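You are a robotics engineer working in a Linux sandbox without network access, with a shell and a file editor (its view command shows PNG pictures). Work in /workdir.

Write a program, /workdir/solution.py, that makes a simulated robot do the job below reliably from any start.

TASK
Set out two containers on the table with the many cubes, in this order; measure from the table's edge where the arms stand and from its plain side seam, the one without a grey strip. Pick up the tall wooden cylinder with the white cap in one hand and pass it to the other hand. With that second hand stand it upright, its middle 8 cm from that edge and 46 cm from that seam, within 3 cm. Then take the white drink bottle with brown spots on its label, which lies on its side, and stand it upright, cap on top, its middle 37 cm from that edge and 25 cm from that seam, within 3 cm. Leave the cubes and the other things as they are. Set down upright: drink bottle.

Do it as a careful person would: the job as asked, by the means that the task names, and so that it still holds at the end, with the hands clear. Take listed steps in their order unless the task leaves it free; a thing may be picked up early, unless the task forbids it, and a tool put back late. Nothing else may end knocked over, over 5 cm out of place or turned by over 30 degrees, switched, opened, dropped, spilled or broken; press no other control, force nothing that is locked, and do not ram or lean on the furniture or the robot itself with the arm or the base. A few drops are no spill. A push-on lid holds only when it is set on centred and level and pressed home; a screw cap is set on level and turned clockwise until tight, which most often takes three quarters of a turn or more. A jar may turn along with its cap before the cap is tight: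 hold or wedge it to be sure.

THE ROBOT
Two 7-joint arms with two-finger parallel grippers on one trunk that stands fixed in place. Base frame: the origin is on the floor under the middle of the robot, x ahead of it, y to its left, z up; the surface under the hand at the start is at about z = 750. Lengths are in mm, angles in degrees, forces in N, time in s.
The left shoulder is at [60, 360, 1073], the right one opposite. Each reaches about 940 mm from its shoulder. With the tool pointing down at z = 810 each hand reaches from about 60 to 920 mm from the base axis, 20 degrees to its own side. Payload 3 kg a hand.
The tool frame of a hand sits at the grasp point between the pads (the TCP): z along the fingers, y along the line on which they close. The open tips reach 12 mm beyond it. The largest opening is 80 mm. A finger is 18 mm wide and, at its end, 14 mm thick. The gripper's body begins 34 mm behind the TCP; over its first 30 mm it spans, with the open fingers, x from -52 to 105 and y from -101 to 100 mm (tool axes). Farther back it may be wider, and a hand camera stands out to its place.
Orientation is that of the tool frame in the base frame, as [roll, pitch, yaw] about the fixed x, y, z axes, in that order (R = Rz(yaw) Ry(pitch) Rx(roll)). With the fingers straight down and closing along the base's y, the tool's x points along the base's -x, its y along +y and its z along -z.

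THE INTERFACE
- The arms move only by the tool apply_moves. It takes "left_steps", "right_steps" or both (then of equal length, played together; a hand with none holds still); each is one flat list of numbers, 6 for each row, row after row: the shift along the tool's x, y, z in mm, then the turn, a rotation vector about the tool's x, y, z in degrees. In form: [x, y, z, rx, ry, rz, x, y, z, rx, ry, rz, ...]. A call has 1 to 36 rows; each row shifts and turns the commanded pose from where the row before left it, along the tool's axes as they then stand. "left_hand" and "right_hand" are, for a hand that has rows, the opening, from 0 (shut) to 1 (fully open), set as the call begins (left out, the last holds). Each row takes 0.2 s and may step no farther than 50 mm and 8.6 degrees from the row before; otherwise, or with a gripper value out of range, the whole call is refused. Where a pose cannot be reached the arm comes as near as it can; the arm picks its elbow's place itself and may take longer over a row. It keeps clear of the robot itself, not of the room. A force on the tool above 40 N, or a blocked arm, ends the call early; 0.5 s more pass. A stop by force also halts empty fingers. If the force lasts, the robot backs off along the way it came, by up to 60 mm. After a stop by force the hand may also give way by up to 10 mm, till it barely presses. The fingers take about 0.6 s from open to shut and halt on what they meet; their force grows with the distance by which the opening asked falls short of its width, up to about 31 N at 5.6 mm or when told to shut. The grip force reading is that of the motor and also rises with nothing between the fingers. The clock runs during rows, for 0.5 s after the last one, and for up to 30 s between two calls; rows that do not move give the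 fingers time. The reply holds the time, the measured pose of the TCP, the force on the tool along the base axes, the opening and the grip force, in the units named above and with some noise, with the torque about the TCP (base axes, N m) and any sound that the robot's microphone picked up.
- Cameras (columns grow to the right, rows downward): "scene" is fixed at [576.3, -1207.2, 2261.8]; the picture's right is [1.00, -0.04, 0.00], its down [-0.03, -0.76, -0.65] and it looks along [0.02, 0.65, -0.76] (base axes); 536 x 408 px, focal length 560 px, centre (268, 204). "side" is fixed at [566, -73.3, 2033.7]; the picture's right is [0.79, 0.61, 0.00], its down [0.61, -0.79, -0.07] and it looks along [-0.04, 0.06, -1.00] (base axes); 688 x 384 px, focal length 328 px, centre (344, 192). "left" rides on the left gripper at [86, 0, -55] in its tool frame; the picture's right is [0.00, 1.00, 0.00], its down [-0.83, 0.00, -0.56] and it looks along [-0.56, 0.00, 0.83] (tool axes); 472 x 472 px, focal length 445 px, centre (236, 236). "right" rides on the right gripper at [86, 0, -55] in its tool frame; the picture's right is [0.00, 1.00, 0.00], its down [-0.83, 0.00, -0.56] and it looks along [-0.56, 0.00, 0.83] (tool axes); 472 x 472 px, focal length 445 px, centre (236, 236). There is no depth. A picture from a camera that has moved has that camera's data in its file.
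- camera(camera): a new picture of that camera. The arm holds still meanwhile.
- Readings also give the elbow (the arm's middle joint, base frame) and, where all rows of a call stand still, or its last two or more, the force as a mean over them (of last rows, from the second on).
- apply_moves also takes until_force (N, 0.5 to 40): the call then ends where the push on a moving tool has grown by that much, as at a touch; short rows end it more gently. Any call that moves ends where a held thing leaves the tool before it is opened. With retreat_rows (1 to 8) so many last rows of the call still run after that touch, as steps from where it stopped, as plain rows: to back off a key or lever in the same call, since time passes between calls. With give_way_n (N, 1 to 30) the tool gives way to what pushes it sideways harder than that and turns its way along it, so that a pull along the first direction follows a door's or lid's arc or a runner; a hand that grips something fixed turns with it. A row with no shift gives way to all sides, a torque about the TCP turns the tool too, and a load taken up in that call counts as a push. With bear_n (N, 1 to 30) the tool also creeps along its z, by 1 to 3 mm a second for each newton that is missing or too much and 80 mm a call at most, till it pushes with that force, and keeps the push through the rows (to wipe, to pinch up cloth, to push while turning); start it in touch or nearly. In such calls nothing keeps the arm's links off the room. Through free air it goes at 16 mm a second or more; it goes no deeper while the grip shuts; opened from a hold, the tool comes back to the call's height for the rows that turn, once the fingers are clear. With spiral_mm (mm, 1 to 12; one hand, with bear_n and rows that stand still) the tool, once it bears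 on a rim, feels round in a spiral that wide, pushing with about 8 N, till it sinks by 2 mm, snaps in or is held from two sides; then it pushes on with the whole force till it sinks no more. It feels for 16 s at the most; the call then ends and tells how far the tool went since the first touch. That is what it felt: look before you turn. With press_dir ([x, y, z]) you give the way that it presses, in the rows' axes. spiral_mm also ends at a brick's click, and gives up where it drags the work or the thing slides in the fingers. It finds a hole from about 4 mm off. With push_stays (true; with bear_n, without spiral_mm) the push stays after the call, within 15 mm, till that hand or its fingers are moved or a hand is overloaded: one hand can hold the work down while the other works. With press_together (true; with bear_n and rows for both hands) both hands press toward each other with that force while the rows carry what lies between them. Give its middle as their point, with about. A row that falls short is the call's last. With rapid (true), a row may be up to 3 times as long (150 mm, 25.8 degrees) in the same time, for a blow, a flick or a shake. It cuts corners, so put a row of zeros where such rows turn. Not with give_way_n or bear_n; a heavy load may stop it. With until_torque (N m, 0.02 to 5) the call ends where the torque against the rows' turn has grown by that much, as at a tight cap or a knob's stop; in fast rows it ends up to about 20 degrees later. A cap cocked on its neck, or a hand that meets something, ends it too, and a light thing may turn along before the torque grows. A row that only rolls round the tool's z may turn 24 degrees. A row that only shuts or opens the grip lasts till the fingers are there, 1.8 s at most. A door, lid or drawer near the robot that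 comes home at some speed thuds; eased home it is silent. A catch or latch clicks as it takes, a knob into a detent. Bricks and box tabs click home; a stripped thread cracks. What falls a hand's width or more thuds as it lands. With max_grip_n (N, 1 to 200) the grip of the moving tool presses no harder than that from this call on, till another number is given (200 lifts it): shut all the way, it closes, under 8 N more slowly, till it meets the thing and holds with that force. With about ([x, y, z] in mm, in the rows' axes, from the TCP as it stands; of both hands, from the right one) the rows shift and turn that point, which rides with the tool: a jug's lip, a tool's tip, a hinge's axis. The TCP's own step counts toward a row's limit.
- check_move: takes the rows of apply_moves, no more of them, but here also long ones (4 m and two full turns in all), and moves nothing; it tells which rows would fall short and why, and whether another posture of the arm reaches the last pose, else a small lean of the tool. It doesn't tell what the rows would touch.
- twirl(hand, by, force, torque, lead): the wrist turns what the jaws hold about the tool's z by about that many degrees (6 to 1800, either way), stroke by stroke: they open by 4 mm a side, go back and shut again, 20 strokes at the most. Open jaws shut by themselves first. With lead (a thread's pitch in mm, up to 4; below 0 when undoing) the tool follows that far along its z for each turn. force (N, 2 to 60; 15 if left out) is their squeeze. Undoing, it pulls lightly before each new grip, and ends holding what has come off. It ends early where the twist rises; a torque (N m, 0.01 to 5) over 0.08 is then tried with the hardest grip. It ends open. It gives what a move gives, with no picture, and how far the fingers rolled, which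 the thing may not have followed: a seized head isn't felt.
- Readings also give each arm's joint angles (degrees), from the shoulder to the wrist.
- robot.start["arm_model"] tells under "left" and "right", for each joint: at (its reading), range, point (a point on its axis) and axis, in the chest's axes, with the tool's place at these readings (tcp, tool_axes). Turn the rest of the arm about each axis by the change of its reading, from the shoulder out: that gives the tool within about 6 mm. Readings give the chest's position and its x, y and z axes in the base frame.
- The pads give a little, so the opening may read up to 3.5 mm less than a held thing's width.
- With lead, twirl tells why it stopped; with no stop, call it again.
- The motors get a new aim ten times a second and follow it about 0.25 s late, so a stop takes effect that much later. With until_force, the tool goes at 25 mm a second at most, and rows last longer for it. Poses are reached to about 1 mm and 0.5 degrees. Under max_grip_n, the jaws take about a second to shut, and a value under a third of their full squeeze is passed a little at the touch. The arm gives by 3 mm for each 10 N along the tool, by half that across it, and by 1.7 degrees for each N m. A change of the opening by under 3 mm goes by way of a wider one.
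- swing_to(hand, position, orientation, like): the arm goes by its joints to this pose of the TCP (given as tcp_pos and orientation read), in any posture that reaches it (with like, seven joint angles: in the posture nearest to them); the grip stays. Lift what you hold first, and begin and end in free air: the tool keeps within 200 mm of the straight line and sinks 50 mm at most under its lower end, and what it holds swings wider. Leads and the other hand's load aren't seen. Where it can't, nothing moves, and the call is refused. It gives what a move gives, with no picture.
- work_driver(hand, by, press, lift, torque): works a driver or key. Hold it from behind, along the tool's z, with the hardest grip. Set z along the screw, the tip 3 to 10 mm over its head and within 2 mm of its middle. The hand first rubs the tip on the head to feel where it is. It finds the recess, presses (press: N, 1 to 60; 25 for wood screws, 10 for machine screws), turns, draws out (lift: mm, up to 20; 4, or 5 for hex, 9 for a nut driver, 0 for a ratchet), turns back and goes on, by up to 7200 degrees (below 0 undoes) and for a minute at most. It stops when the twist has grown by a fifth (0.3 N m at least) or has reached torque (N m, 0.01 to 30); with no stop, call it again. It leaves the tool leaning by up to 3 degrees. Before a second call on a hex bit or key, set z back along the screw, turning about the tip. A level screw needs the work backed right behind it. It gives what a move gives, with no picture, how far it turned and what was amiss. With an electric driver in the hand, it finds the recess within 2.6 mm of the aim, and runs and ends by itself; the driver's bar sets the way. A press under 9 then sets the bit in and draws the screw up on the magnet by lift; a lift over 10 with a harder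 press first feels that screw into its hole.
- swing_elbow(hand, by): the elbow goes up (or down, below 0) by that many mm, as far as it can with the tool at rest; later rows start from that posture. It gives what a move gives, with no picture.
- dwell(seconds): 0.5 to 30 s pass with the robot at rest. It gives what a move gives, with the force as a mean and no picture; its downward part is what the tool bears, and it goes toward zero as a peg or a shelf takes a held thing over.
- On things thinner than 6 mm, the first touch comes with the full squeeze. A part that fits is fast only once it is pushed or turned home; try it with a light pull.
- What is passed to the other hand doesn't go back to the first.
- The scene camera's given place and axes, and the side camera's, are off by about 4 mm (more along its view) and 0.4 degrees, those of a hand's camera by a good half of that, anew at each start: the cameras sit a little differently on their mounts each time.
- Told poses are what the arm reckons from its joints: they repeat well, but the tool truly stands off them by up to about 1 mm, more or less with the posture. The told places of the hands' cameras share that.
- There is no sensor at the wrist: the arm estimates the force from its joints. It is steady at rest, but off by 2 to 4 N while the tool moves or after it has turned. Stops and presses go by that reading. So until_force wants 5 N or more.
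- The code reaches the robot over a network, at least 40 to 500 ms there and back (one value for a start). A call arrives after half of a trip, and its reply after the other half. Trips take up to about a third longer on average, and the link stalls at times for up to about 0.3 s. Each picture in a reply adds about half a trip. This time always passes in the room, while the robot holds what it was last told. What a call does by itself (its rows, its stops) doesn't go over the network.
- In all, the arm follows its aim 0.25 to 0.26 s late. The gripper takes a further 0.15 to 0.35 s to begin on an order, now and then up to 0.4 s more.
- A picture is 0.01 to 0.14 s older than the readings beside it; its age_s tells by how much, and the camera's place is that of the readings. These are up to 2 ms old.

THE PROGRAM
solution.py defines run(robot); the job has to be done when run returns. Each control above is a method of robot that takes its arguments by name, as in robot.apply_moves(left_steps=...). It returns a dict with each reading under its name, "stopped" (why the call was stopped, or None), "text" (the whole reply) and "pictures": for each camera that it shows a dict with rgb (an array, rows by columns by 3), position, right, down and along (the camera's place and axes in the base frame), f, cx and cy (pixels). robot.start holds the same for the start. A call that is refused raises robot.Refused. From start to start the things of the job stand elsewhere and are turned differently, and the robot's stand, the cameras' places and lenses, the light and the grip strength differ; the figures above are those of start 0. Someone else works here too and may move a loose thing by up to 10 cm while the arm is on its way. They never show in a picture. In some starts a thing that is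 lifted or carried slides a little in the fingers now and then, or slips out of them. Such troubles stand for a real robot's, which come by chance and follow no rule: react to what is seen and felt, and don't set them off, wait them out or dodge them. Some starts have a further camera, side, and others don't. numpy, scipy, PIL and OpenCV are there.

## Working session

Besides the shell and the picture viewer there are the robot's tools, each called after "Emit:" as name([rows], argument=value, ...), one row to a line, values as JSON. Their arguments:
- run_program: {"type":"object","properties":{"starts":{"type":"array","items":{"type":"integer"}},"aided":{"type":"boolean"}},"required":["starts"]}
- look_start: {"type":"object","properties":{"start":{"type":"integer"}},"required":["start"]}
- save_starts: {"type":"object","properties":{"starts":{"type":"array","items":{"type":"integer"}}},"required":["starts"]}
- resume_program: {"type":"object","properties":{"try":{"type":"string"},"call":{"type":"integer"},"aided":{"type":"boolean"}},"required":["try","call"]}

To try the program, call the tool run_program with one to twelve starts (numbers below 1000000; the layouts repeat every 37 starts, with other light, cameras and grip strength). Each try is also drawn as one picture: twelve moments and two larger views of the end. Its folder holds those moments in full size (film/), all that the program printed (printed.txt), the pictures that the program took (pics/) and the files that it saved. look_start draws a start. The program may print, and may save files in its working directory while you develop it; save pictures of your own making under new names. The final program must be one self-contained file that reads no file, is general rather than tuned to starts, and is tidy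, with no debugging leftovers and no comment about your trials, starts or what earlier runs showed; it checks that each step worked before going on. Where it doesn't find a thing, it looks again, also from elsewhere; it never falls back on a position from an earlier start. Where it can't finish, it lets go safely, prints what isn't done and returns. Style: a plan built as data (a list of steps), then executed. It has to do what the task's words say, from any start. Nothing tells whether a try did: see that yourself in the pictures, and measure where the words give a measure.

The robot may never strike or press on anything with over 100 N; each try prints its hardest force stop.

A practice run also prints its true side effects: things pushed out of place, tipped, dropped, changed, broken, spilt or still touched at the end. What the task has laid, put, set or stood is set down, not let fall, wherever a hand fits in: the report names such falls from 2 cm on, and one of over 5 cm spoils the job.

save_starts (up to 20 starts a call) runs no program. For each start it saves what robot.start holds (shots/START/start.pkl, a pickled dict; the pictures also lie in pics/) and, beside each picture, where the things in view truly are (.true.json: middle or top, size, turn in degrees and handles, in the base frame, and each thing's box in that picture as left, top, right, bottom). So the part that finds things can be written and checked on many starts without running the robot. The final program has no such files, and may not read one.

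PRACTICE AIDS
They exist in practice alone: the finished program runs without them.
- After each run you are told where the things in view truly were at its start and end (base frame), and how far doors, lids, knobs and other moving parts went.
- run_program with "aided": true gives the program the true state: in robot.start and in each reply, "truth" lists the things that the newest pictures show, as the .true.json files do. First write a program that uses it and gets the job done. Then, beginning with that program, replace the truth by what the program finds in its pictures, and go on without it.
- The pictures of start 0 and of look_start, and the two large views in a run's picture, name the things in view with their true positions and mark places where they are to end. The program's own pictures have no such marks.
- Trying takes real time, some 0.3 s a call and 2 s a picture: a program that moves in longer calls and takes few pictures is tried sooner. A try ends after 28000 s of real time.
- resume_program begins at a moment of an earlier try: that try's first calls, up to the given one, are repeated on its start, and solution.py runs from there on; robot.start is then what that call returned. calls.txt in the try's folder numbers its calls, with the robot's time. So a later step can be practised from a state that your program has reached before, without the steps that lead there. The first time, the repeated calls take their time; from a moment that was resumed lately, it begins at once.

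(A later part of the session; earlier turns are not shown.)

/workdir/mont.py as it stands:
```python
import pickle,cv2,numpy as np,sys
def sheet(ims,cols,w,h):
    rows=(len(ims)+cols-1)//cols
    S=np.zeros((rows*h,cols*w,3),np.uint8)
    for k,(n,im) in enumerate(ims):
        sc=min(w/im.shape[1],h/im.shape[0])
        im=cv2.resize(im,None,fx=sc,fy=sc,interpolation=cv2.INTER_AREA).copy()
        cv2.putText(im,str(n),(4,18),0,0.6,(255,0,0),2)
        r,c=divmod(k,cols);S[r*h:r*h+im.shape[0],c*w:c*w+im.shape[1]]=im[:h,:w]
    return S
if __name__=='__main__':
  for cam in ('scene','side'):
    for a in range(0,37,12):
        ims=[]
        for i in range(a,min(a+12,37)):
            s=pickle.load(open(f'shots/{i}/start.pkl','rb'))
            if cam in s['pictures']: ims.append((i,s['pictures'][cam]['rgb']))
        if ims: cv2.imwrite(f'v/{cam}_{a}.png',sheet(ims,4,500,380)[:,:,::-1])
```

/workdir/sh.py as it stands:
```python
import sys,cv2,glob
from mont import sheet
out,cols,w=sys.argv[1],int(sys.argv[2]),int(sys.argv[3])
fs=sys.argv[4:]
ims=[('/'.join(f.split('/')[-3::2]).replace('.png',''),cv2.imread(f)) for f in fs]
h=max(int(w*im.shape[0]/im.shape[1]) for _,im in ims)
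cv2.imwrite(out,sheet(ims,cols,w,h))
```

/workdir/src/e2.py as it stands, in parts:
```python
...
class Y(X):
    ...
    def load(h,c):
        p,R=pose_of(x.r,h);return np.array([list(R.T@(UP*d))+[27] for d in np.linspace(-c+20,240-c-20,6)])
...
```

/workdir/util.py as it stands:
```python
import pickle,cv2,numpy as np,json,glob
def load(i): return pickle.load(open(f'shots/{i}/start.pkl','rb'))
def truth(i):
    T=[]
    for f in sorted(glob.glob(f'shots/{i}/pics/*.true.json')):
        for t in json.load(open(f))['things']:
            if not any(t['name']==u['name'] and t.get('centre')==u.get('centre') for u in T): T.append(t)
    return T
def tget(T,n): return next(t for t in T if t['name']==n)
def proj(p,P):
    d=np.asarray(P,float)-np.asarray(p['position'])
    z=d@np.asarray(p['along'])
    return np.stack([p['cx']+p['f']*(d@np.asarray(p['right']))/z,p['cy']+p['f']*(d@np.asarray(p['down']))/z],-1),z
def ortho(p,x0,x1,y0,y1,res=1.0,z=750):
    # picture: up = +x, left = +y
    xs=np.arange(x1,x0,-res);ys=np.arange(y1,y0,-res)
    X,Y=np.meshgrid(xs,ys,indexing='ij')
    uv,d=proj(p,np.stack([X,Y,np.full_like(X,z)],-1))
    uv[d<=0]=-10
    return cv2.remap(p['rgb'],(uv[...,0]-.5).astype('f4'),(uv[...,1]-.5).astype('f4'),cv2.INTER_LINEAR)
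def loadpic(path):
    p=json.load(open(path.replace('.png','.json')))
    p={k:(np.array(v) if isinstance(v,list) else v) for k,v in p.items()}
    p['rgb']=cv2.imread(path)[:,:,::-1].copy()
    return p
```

```bash
cd /workdir; cut -c1-200 runs/010_start0/log.txt | head -90
```

```text
== measure the table's edge and seam 0.0 cpu 0
   rows l 1.2 [580, 246, 1170] q [5, -6, 7, 110, 1, 75, 12]  w 80.0 w[657, -54, 868]y-150t0 h[414, -57, 779]y-129t90 
   rows r 2.7 [540, -182, 1170] q [15, -9, 5, 114, 1, 75, 20]  w 80.0 w[657, -54, 868]y-150t0 h[414, -57, 779]y-129t90 
route 1 ends [146, 213]
   swing r 4.7 [461, -431, 1237] q [2, -4, -9, 97, -5, 121, -8] dq 0 w 80.0 w[657, -54, 868]y-150t0 h[414, -57, 779]y-129t90 
look right eye [420, -430, 1329] along [0.0, -0.0, -1.0]
CORNER [244.2, -303.8, 750.0] [1.0, 0.0035, 0.0] [-0.0, 1.0, 0.0]
== find the containers 4.7 cpu 1
route 1 ends [146, 196]
   swing l 7.5 [379, 430, 1220] q [0, -43, -8, 135, -6, 87, -6] dq 1 w 80.0 w[657, -54, 868]y-150t0 h[414, -57, 779]y-129t90 
route 1 ends [214, 237]
   swing r 9.5 [462, -53, 1261] q [22, 9, 10, 77, 15, 118, 36] dq 2 w 80.0 w[657, -54, 868]y-150t0 h[414, -57, 779]y-129t90 
look right eye [414, -53, 1350] along [0.08, -0.0, -1.0]
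route 1 ends [237, 298]
   swing r 11.6 [444, -245, 1343] q [9, -23, -5, 105, 25, 102, 7] dq 1 w 80.0 w[657, -54, 868]y-150t0 h[414, -57, 779]y-129t90 
look right eye [364, -275, 1400] along [0.46, 0.4, -0.79]
route 1 ends [299, 196]
   swing r 13.7 [380, -430, 1220] q [-1, -42, -8, 134, -5, 88, -7] dq 0 w 80.0 w[657, -54, 868]y-150t0 h[414, -57, 779]y-129t90 
route 1 ends [196, 300]
   swing l 15.4 [440, 278, 1313] q [6, -26, 6, 109, -1, 98, 13] dq 0 w 80.0 w[657, -54, 868]y-150t0 h[414, -57, 779]y-129t90 
   swing l 17.1 [426, 98, 1372] q [12, -11, 20, 84, 4, 109, 32] dq 1 w 80.0 w[657, -54, 868]y-150t0 h[414, -57, 779]y-129t90 
look left eye [343, 97, 1430] along [0.53, 0.03, -0.85]
route 1 ends [300, 239]
   swing l 20.0 [465, 333, 1264] q [0, -9, 2, 97, 3, 117, 2] dq 1 w 80.0 w[657, -54, 868]y-150t0 h[414, -57, 779]y-129t90 
look left eye [412, 335, 1350] along [0.15, -0.03, -0.99]
route 1 ends [240, 299]
   swing l 22.5 [470, 433, 1338] q [-6, -13, -11, 92, 16, 113, -14] dq 1 w 80.0 w[657, -54, 868]y-150t0 h[414, -57, 779]y-129t90 
look left eye [393, 456, 1400] along [0.45, -0.31, -0.84]
FIND wood sc 0.68 mid [652.8, -56.0, 870.0] axis [0.0, 0.0, 1.0] tilt 0.0
FIND wood sc 0.67 mid [654.0, -56.7, 870.0] axis [0.0, 0.0, 1.0] tilt 0.0
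FIND wood sc 0.53 mid [658.9, -49.4, 870.0] axis [0.0, 0.0, 1.0] tilt 0.0
FIND wood sc 0.28 mid [322.9, 291.9, 776.0] axis [-0.914, 0.407, 0.0] tilt 90.0
FIND wood sc 0.54 mid [657.6, -49.4, 870.0] axis [0.0, 0.0, 1.0] tilt 0.0
FIND brown sc 0.93 mid [412.6, -61.4, 779.5] axis [0.772, -0.635, 0.0] tilt 90.0
FIND brown sc 0.70 mid [412.6, -61.2, 779.5] axis [0.786, -0.619, 0.0] tilt 90.0
FIND brown sc 0.47 mid [414.9, -54.0, 779.5] axis [0.785, -0.62, 0.0] tilt 90.0
FIND brown sc 0.25 mid [568.0, 282.0, 779.5] axis [-0.316, 0.949, 0.0] tilt 90.0
FIND brown sc 0.31 mid [410.2, -61.8, 779.5] axis [0.914, -0.406, 0.0] tilt 90.0
TALL [([398, 98, 972], 30), ([556, 435, 886], 32), ([797, 377, 881], 37), ([846, -70, 948], 30)]
== work out the cylinder's place 22.5 cpu 9
== work out the bottle's place 22.5 cpu 9
== choose the hands 22.5 cpu 9
== pick up the cylinder 22.5 cpu 9
route 1 ends [322, 235]
   swing l 31.8 [381, 430, 1220] q [-9, -42, -2, 135, -2, 87, -11] dq 0 w 80.0 w[657, -54, 868]y-150t0 h[414, -57, 779]y-129t90 
route 1 ends [229, 281]
   swing r 34.3 [480, -157, 1226] q [14, -18, 10, 115, 3, 82, -7] dq 0 w 80.0 w[657, -54, 868]y-150t0 h[414, -57, 779]y-129t90 
look right eye [404, -200, 1280] along [0.5, 0.28, -0.82]
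FIND wood sc 0.71 mid [657.0, -57.1, 870.0] axis [0.0, 0.0, 1.0] tilt 0.0
route 1 ends [283, 96]
   swing r 38.2 [529, -138, 1076] q [8, 4, 1, 118, 48, 83, 13] dq 3 w 80.0 w[657, -54, 868]y-150t0 h[414, -57, 779]y-129t90 
   swing r 40.1 [629, -216, 950] q [-3, 26, -3, 121, 92, 84, 33] dq 0 w 80.0 w[657, -54, 868]y-150t0 h[414, -57, 779]y-129t90 
look right eye [621, -262, 1040] along [0.14, 0.76, -0.63]
FOLLOW right cylinder sc 0.87 mid [656.5, -48.9, 870.0] axis [0.0, 0.0, 1.0] tilt 0.0 apart 8.2 cov 1.0
   rows r 42.2 [645, -110, 941] q [4, 29, 3, 117, 100, 75, 33]  w 80.0 w[657, -54, 868]y-150t0 h[414, -57, 779]y-129t90 
look right eye [636, -155, 1031] along [0.13, 0.76, -0.63]
FOLLOW right cylinder sc 0.68 mid [656.1, -51.9, 870.0] axis [0.0, 0.0, 1.0] tilt 0.0 apart 3.0 cov 0.75
   rows r 45.9 [657, -51, 936] q [7, 33, 6, 112, 104, 71, 33]  w 80.0 w[657, -54, 868]y-150t0 h[414, -57, 779]y-129t90 
   rows r 47.7 [657, -51, 936] q [7, 33, 6, 112, 104, 71, 33]  w 50.4 w[656, -54, 868]y-150t0 h[414, -57, 779]y-129t90 
   rows r 50.1 [657, -52, 1056] q [7, 20, 7, 115, 102, 68, 44]  w 50.4 w[657, -55, 988]y-150t0 h[414, -57, 779]y-129t90 
== pass the cylinder to the other hand 50.1 cpu 10
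route 1 ends [52, 53]
   swing r 51.8 [470, -2, 1057] q [11, 0, 13, 141, 106, 72, 37] dq 0 w 50.4 w[470, -5, 988]y-140t0 h[414, -57, 779]y-129t90 
SETBACK the left hand can't reach the cylinder
   dwell r 54.6 [470, -2, 1057] q [11, 0, 13, 141, 106, 72, 37]  w 50.4 w[470, -4, 988]y-140t0 h[414, -57, 779]y-129t90 
recovered
route 1 ends [53, 53]
   swing r 55.5 [470, -2, 1057] q [11, 0, 13, 141, 106, 72, 37] dq 0 w 50.4 w[470, -4, 988]y-140t0 h[414, -57, 779]y-129t90 
SETBACK the left hand can't reach the cylinder
   dwell r 58.3 [470, -2, 1057] q [11, 0, 13, 141, 106, 72, 37]  w 50.4 w[470, -4, 988]y-140t0 h[414, -57, 779]y-129t90 
recovered
route 1 ends [53, 53]
   swing r 59.3 [470, -2, 1057] q [11, 0, 13, 141, 106, 72, 37] dq 0 w 50.4 w[470, -4, 988]y-140t0 h[414, -57, 779]y-129t90 
SETBACK the left hand can't reach the cylinder
   dwell r 62.0 [470, -2, 1057] q [11, 0, 13, 141, 106, 72, 37]  w 50.4 w[470, -4, 988]y-140t0 h[414, -57, 779]y-129t90 
recovered
route 1 ends [53, 46]
   swing r 63.2 [469, -82, 1056] q [5, -4, 7, 146, 97, 79, 38] dq 0 w 50.4 w[469, -85, 988]y-140t0 h[414, -57, 779]y-129t90 
SETBACK the left hand can't reach the cylinder
   dwell r 66.0 [469, -82, 1056] q [5, -4, 7, 146, 97, 79, 38]  w 50.4 w[469, -85, 988]y-140t0 h[414, -57, 779]y-129t90 
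recovered
route 1 ends [46, 65]
   swing r 67.2 [470, -2, 1126] q [11, -8, 13, 140, 104, 70, 47] dq 0 w 50.4 w[470, -5, 1058]y-140t1 h[414, -57, 779]y-129t90 
route 1 ends [236, 92]
   swing l 69.3 [420, 260, 1130] q [-3, -25, -3, 141, 42, 86, 16] dq 0 w 80.0 w[470, -5, 1058]y-140t1 h[414, -57, 779]y-129t90 
   swing l 71.2 [470, 161, 1088] q [2, -9, -2, 147, 86, 86, 42] dq 0 w 80.0 w[470, -5, 1058]y-140t1 h[414, -57, 779]y-129t90 
look left eye [470, 209, 1178] along [-0.0, -0.78, -0.63]
FOLLOW left cylinder sc 0.50 mid [469.9, 8.2, 1074.9] axis [-0.004, 0.024, 1.0] tilt 1.4 apart 18.6 cov 0.75
   rows l 73.1 [470, 71, 1093] q [9, -8, 5, 145, 98, 78, 42]  w 80.0 w[470, -5, 1058]y-140t1 h[414, -57, 779]y-129t90 
look left eye [470, 120, 1182] along [0.0, -0.79, -0.61]
```

```bash
cd /workdir; grep -v "^   " runs/010_start14/log.txt | grep -v "^route" | cut -c1-170 | head -120
```

```text
== measure the table's edge and seam 0.0 cpu 0
look right eye [420, -430, 1330] along [0.0, -0.01, -1.0]
CORNER [249.6, -602.9, 750.0] [1.0, 0.0017, 0.0] [-0.0, 1.0, 0.0]
== find the containers 5.0 cpu 1
look right eye [419, -352, 1350] along [0.08, -0.0, -1.0]
look right eye [370, -571, 1400] along [0.46, 0.39, -0.79]
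look right eye [349, -201, 1430] along [0.53, 0.02, -0.85]
look left eye [418, 37, 1350] along [0.15, -0.03, -0.99]
look left eye [398, 158, 1400] along [0.45, -0.31, -0.84]
FIND wood sc 0.30 mid [327.7, -19.0, 776.0] axis [-0.936, 0.352, 0.0] tilt 90.0
FIND wood sc 0.69 mid [981.6, -366.0, 870.0] axis [0.0, 0.0, 1.0] tilt 0.0
FIND wood sc 0.74 mid [984.6, -370.3, 870.0] axis [0.0, 0.0, 1.0] tilt 0.0
FIND wood sc 0.29 mid [510.4, -92.3, 776.0] axis [0.931, -0.365, 0.0] tilt 90.0
FIND wood sc 0.57 mid [980.7, -371.1, 870.0] axis [0.0, 0.0, 1.0] tilt 0.0
FIND brown sc 0.90 mid [419.9, -360.4, 779.5] axis [0.776, -0.631, 0.0] tilt 90.0
FIND brown sc 0.62 mid [417.8, -360.8, 779.5] axis [0.793, -0.609, 0.0] tilt 90.0
FIND brown sc 0.49 mid [419.6, -364.5, 779.5] axis [0.782, -0.624, 0.0] tilt 90.0
FIND brown sc 0.24 mid [577.2, -19.9, 779.5] axis [-0.299, 0.954, 0.0] tilt 90.0
FIND brown sc 0.32 mid [411.6, -365.8, 779.5] axis [0.872, -0.49, 0.0] tilt 90.0
TALL [([561, 133, 886], 32), ([800, 72, 887], 43)]
== work out the cylinder's place 24.6 cpu 8
== work out the bottle's place 24.6 cpu 8
== choose the hands 24.6 cpu 8
== pick up the cylinder 24.6 cpu 8
look right eye [697, -370, 1279] along [0.57, -0.0, -0.82]
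FIND wood sc 0.74 mid [975.8, -358.9, 870.0] axis [0.0, 0.0, 1.0] tilt 0.0
look right eye [796, -464, 1040] along [0.67, 0.39, -0.63]
FOLLOW right cylinder sc 0.86 mid [968.3, -365.1, 870.0] axis [0.0, 0.0, 1.0] tilt 0.0 apart 9.6 cov 1.0
look right eye [874, -419, 1032] along [0.67, 0.39, -0.63]
FOLLOW right cylinder sc 0.71 mid [967.4, -365.6, 870.0] axis [0.0, 0.0, 1.0] tilt 0.0 apart 1.0 cov 0.75
== pass the cylinder to the other hand 55.5 cpu 10
look left eye [469, 208, 1108] along [0.0, -0.77, -0.64]
FOLLOW left cylinder sc 0.71 mid [470.3, 3.8, 986.2] axis [-0.001, 0.012, 1.0] tilt 0.7 apart 6.8 cov 0.75
look left eye [470, 114, 1095] along [0.01, -0.78, -0.62]
FOLLOW left cylinder sc 0.50 mid [470.1, 6.4, 1046.9] axis [-0.001, 0.006, 1.0] tilt 0.4 apart 60.8 cov 0.75
SETBACK the cylinder is not where it was
recovered
look left eye [469, 209, 1154] along [0.0, -0.78, -0.63]
FOLLOW left cylinder sc 0.79 mid [470.2, -0.5, 933.5] axis [-0.002, -0.006, 1.0] tilt 0.4 apart 56.4 cov 1.0
SETBACK the cylinder is not where it was
recovered
look left eye [542, 208, 1106] along [-0.01, -0.78, -0.63]
FOLLOW left cylinder sc 0.73 mid [540.2, -2.9, 988.7] axis [-0.0, -0.007, 1.0] tilt 0.4 apart 2.9 cov 0.75
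look left eye [540, 105, 1098] along [-0.0, -0.77, -0.64]
FOLLOW left cylinder sc 0.50 mid [540.3, -0.4, 989.3] axis [-0.0, -0.002, 1.0] tilt 0.1 apart 2.7 cov 0.5
== stand the cylinder at its place 104.9 cpu 13
SETBACK the robot refused a move (it found no way there; nothing moved)
recovered
SETBACK the robot refused a move (it found no way there; nothing moved)
recovered
SETBACK the robot refused a move (it found no way there; nothing moved)
recovered
look right eye [611, -306, 1138] along [-0.71, 0.41, -0.57]
FOLLOW right cylinder sc 0.95 mid [329.3, -141.3, 994.4] axis [0.0, 0.004, 1.0] tilt 0.2 apart 5.0 cov 1.0
look right eye [611, -306, 1138] along [-0.71, 0.41, -0.58]
FOLLOW right cylinder sc 0.80 mid [328.2, -143.8, 877.5] axis [-0.001, -0.008, 1.0] tilt 0.5 apart 3.0 cov 1.0
look right eye [611, -306, 1138] along [-0.71, 0.41, -0.58]
FOLLOW right cylinder sc 0.78 mid [328.2, -143.0, 877.5] axis [-0.0, -0.008, 1.0] tilt 0.5 apart 0.7 cov 1.0
== pick up the bottle 153.3 cpu 20
look right eye [642, -542, 1188] along [-0.45, 0.36, -0.82]
FIND brown sc 0.51 mid [411.4, -354.1, 779.5] axis [0.775, -0.632, 0.0] tilt 90.0
look right eye [517, -441, 975] along [-0.56, 0.46, -0.69]
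FOLLOW right bottle sc 0.63 mid [415.7, -354.8, 779.5] axis [0.747, -0.665, 0.0] tilt 90.0 apart 6.9 cov 1.0
look right eye [502, -431, 878] along [-0.54, 0.47, -0.69]
FOLLOW right bottle None apart None cov None
SETBACK the bottle is not where it was
recovered
look right eye [415, -641, 1242] along [0.0, 0.57, -0.82]
FIND brown sc 0.72 mid [416.5, -353.5, 779.5] axis [0.776, -0.631, 0.0] tilt 90.0
look right eye [639, -535, 1189] along [-0.44, 0.36, -0.82]
FIND brown sc 0.52 mid [412.6, -353.1, 779.5] axis [0.766, -0.643, 0.0] tilt 90.0
look right eye [517, -441, 975] along [-0.55, 0.46, -0.69]
FOLLOW right bottle sc 0.63 mid [415.3, -354.5, 779.5] axis [0.747, -0.665, 0.0] tilt 90.0 apart 4.3 cov 1.0
look right eye [502, -431, 877] along [-0.54, 0.48, -0.69]
FOLLOW right bottle None apart None cov None
SETBACK the bottle is not where it was
recovered
look right eye [271, -603, 1243] along [0.29, 0.5, -0.82]
FIND brown sc 0.80 mid [418.5, -355.1, 779.5] axis [0.774, -0.633, 0.0] tilt 90.0
look right eye [639, -537, 1189] along [-0.44, 0.36, -0.82]
FIND brown sc 0.54 mid [412.3, -353.7, 779.5] axis [0.774, -0.634, 0.0] tilt 90.0
look right eye [511, -435, 976] along [-0.56, 0.45, -0.7]
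FOLLOW right bottle sc 0.64 mid [415.6, -354.6, 779.5] axis [0.747, -0.665, 0.0] tilt 90.0 apart 5.8 cov 1.0
look right eye [496, -425, 877] along [-0.54, 0.48, -0.69]
FOLLOW right bottle None apart None cov None
SETBACK the bottle is not where it was
recovered
look right eye [272, -603, 1242] along [0.29, 0.5, -0.82]
FIND brown sc 0.80 mid [418.7, -355.4, 779.5] axis [0.775, -0.632, 0.0] tilt 90.0
look right eye [197, -175, 1188] along [0.45, -0.36, -0.82]
FIND brown sc 0.21 mid [370.3, -404.5, 779.5] axis [0.336, 0.942, 0.0] tilt 90.0
look right eye [306, -155, 1220] along [0.29, -0.5, -0.82]
FIND brown sc 0.33 mid [410.1, -376.9, 779.5] axis [0.95, -0.313, 0.0] tilt 90.0
look right eye [448, -390, 1220] along [0.0, 0.57, -0.82]
FIND brown sc 0.36 mid [398.3, -329.9, 779.5] axis [-0.994, -0.112, 0.0] tilt 90.0
look right eye [450, -416, 1219] along [0.0, -0.57, -0.82]
FIND brown sc 0.33 mid [588.8, -536.0, 779.5] axis [-0.7, 0.714, 0.0] tilt 90.0
look right eye [521, -258, 1220] along [0.5, -0.29, -0.82]
FIND brown sc 0.20 mid [1019.9, -471.7, 779.5] axis [0.349, 0.937, 0.0] tilt 90.0
look right eye [481, -102, 1219] along [0.58, -0.0, -0.82]
FIND brown sc 0.32 mid [556.2, 55.9, 779.5] axis [-0.457, -0.889, 0.0] tilt 90.0
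look right eye [484, -702, 1219] along [0.57, 0.0, -0.82]
FIND brown sc 0.00 mid [483.7, -701.8, 1302.0] axis [0.0, 0.0, 1.0] tilt 0.0
look left eye [306, 396, 1220] along [0.28, -0.49, -0.82]
FIND brown sc 0.17 mid [635.8, -272.1, 779.5] axis [0.833, 0.554, 0.0] tilt 90.0
look left eye [520, 290, 1220] along [0.5, -0.28, -0.82]
FIND brown sc 0.22 mid [611.5, -40.9, 779.5] axis [-0.961, 0.276, 0.0] tilt 90.0
SETBACK the bottle is not in sight
recovered
look right eye [196, -173, 1188] along [0.45, -0.37, -0.82]
FIND brown sc 0.21 mid [375.5, -396.0, 779.5] axis [0.284, 0.959, 0.0] tilt 90.0
look right eye [170, -213, 1189] along [0.5, -0.28, -0.82]
FIND brown sc 0.24 mid [349.0, -386.1, 779.5] axis [0.452, 0.892, 0.0] tilt 90.0
look right eye [201, -545, 1219] along [0.5, 0.28, -0.82]
FIND brown sc 0.94 mid [415.1, -364.7, 779.5] axis [0.772, -0.635, 0.0] tilt 90.0
look right eye [696, -412, 1190] along [-0.57, 0.1, -0.82]
FIND brown sc 0.68 mid [418.7, -354.3, 779.5] axis [0.772, -0.636, 0.0] tilt 90.0
look right eye [518, -436, 975] along [-0.56, 0.46, -0.69]
FOLLOW right bottle sc 0.63 mid [416.8, -355.4, 779.5] axis [0.747, -0.664, 0.0] tilt 90.0 apart 5.3 cov 1.0
look right eye [498, -427, 879] along [-0.54, 0.48, -0.69]
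```

```bash
cd /workdir; grep -n "stand the cylinder at" -A42 runs/010_start14/log.txt | cut -c1-150 | head -60; ls runs/010_start14/pics | grep png | tr '\n' ' '; ls runs/010_start0/pics | grep png | tr '\n' ' '
```

```text
113:== stand the cylinder at its place 104.9 cpu 13
114-route 1 ends [102, 235]
115-   swing r 106.9 [458, -251, 1133] q [-2, -19, -3, 134, 44, 86, 15] dq 0 w 79.8 w[540, -2, 986]y-113t0 h[414, -357, 779]y-129t90 
116-   swing r 108.8 [380, -430, 1220] q [-10, -42, -2, 134, -1, 87, -11] dq 0 w 79.8 w[540, -3, 986]y-113t0 h[414, -357, 779]y-129t90 
117-route 1 ends [49, 53]
118-   swing l 110.4 [329, -141, 1003] q [15, 12, 31, 136, 106, 67, 30] dq 0 w 50.8 w[328, -142, 988]y-133t0 h[414, -357, 779]y-129t90 
119-route 1 ends [223, 98]
120-   swing r 113.3 [293, -157, 1216] q [-2, -51, 39, 132, 2, 95, -6] dq 1 w 79.8 w[329, -142, 988]y-133t0 h[414, -357, 779]y-129t90 
121-SETBACK the robot refused a move (it found no way there; nothing moved)
122-   SETBACK in call the robot refused a move (it found no way there; nothing moved)
123-   swing r 113.3 [293, -157, 1216] q [-2, -51, 39, 132, 2, 95, -6] dq 39 w 79.8 w[329, -142, 988]y-133t0 h[414, -357, 779]y-129t90 
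124-   dwell r 116.0 [293, -157, 1216] q [-2, -51, 39, 132, 2, 95, -6]  w 79.8 w[329, -142, 988]y-133t0 h[414, -357, 779]y-129t90 
125-recovered
126-route 1 ends [72, 223]
127-   swing r 117.9 [380, -431, 1220] q [-24, -42, 8, 135, 5, 87, -18] dq 0 w 79.8 w[329, -143, 988]y-133t0 h[414, -357, 779]y-129t90 
128-route 1 ends [53, 53]
129-   swing l 119.3 [329, -141, 1003] q [16, 8, 33, 140, 120, 62, 26] dq 0 w 50.8 w[329, -142, 988]y-123t0 h[414, -357, 779]y-129t90 
130-route 1 ends [223, 117]
131-   swing r 122.2 [281, -157, 1183] q [0, -54, 40, 138, 4, 93, -12] dq 0 w 79.8 w[329, -142, 988]y-123t0 h[414, -357, 779]y-129t90 
132-SETBACK the robot refused a move (it found no way there; nothing moved)
133-   SETBACK in call the robot refused a move (it found no way there; nothing moved)
134-   swing r 122.2 [281, -157, 1183] q [0, -54, 40, 138, 4, 93, -12] dq 33 w 79.8 w[329, -142, 988]y-123t0 h[414, -357, 779]y-129t90 
135-   dwell r 124.9 [281, -157, 1183] q [0, -54, 40, 138, 4, 93, -12]  w 79.8 w[329, -142, 988]y-123t0 h[414, -357, 779]y-129t90 
136-recovered
137-route 1 ends [59, 223]
138-   swing r 126.9 [380, -430, 1220] q [-19, -42, 4, 135, 3, 87, -16] dq 1 w 79.8 w[329, -142, 988]y-123t0 h[414, -357, 779]y-129t90 
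139-route 1 ends [52, 53]
140-   swing l 128.3 [329, -141, 1003] q [16, 8, 33, 140, 119, 63, 26] dq 0 w 50.8 w[329, -142, 988]y-123t0 h[414, -357, 779]y-129t90 
141-route 2 ends [223, 123]
142-   swing r 131.5 [338, -242, 1229] q [-1, -51, 30, 138, -12, 88, -6] dq 1 w 79.8 w[329, -142, 988]y-123t0 h[414, -357, 779]y-129t90 
143-SETBACK the robot refused a move (it found no way there; nothing moved)
144-   SETBACK in call the robot refused a move (it found no way there; nothing moved)
145-   swing r 131.5 [338, -242, 1229] q [-1, -51, 30, 138, -12, 88, -6] dq 38 w 79.8 w[329, -142, 988]y-123t0 h[414, -357, 779]y-129t90 
146-   dwell r 134.1 [339, -242, 1229] q [-1, -51, 30, 138, -12, 88, -6]  w 79.8 w[329, -142, 988]y-123t0 h[414, -357, 779]y-129t90 
147-recovered
148-route 1 ends [79, 231]
149-   swing r 135.7 [367, -331, 1239] q [2, -47, 9, 136, -10, 88, -35] dq 0 w 79.8 w[329, -142, 988]y-123t0 h[414, -357, 779]y-129t90 
150-   swing r 137.2 [380, -430, 1220] q [6, -43, -12, 134, -8, 88, -63] dq 0 w 79.8 w[329, -142, 988]y-123t0 h[414, -357, 779]y-129t90 
151-route 1 ends [52, 53]
152-   swing l 138.4 [329, -141, 1003] q [16, 8, 33, 140, 119, 63, 26] dq 0 w 50.8 w[329, -142, 988]y-123t0 h[414, -357, 779]y-129t90 
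153-route 1 ends [231, 166]
154-   swing r 141.2 [462, -352, 1184] q [10, -24, -10, 124, 2, 87, -104] dq 0 w 79.8 w[329, -142, 988]y-123t0 h[414, -357, 779]y-129t90 
155-   swing r 142.9 [525, -256, 1117] q [15, -4, -8, 115, 12, 86, -145] dq 1 w 79.8 w[329, -142, 988]y-123t0 h[414, -357, 779]y-129t90 
000_left.png 000_right.png 000_scene.png 000_side.png 005_right.png 010_right.png 012_right.png 015_right.png 020_left.png 022_left.png 027_right.png 034_right.png 036_right.png 047_left.png 049_left.png 059_left.png 070_left.png 073_left.png 106_right.png 109_right.png 114_right.png 120_right.png 122_right.png 124_right.png 131_right.png 134_right.png 136_right.png 138_right.png 146_right.png 150_right.png 152_right.png 154_right.png 162_right.png 166_right.png 169_right.png 171_right.png 174_right.png 176_right.png 180_right.png 182_right.png 186_left.png 189_left.png 194_right.png 196_right.png 200_right.png 203_right.png 207_right.png 209_right.png 000_left.png 000_right.png 000_scene.png 000_side.png 004_right.png 008_right.png 010_right.png 015_left.png 018_left.png 020_left.png 024_right.png 028_right.png 030_right.png 050_left.png 052_left.png 061_left.png 065_left.png 
```

```bash
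cd /workdir; python sh.py v/c2.png 4 472 runs/010_start0/pics/{050,052}_left.png runs/010_start14/pics/{049_left,106_right,120_right,122_right,124_right,166_right}.png; python - <<'E'
import pickle
s=pickle.load(open('/workdir/shots/14/start.pkl','rb'))
for h in('left','right'): print(s['arm_model'][h]['range'],s['arm_model'][h]['point'][:2],s['arm_model'][h]['axis'][:2])
E
```

```text
[[-164.0, 164.0], [-99.0, 99.0], [-164.0, 164.0], [6.0, 174.0], [-164.0, 164.0], [-33.0, 179.0], [-209.0, 119.0]] [[60.0, 360.0, 0.0], [60.0, 360.0, 0.0]] [[0.0, 0.0, -1.0], [0.4851, 0.8745, 0.0]]
[[-164.0, 164.0], [-99.0, 99.0], [-164.0, 164.0], [6.0, 174.0], [-164.0, 164.0], [-33.0, 179.0], [-209.0, 119.0]] [[60.0, -360.0, 0.0], [60.0, -360.0, 0.0]] [[0.0, 0.0, 1.0], [0.1356, 0.9908, 0.0]]
```

View /workdir/v/c2.png

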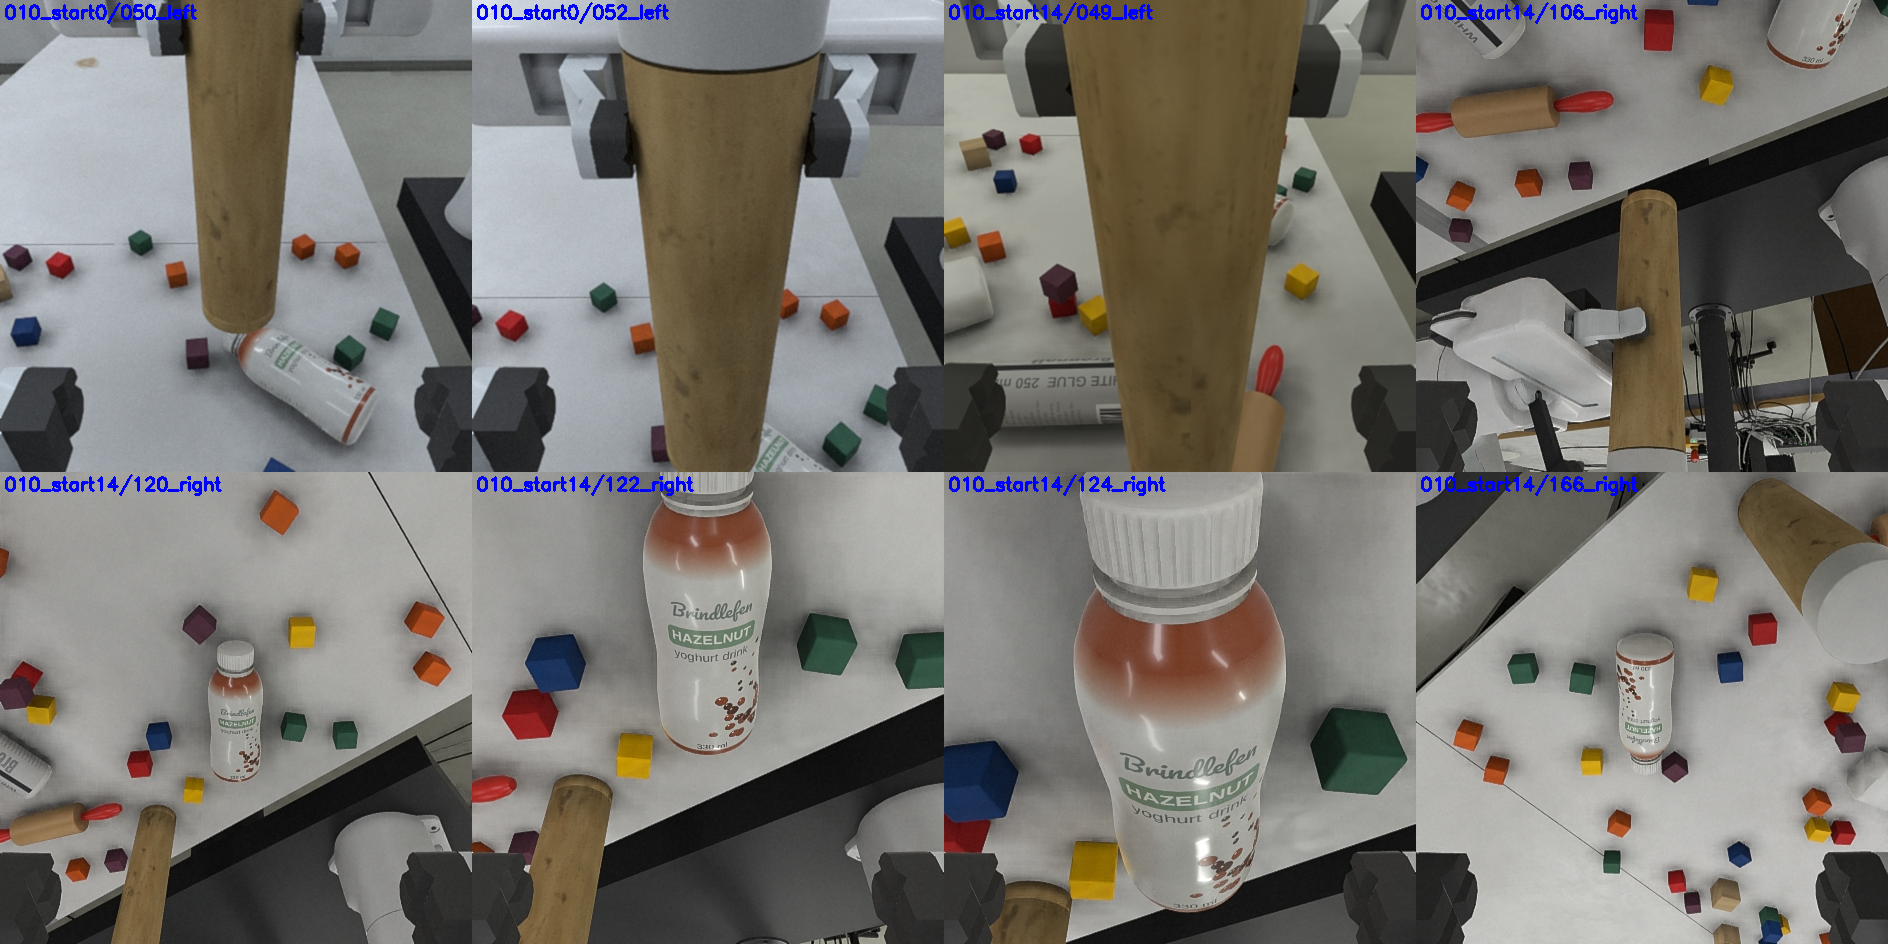

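```bash
cd /workdir; python - <<'E'
from util import *
p=loadpic('runs/010_start14/pics/106_right.png')
for uv in ((294,314),(300,470)):
    d=p['along']+p['right']*(uv[0]-236)/p['f']+p['down']*(uv[1]-236)/p['f']
    for z in (740,400,0): print(uv,z,(p['position']+d*(z-p['position'][2])/d[2]).round())
E
python sh.py v/c3.png 3 620 runs/010_start14/pics/{106_right,000_scene,000_side}.png
```

```text
(294, 314) 740 [-185.   12.  740.]
(294, 314) 400 [-865.  283.  400.]
(294, 314) 0 [-1665.   603.     0.]
(300, 470) 740 [-2273.   894.   740.]
(300, 470) 400 [-4739.  1921.   400.]
(300, 470) 0 [-7639.  3128.     0.]
```

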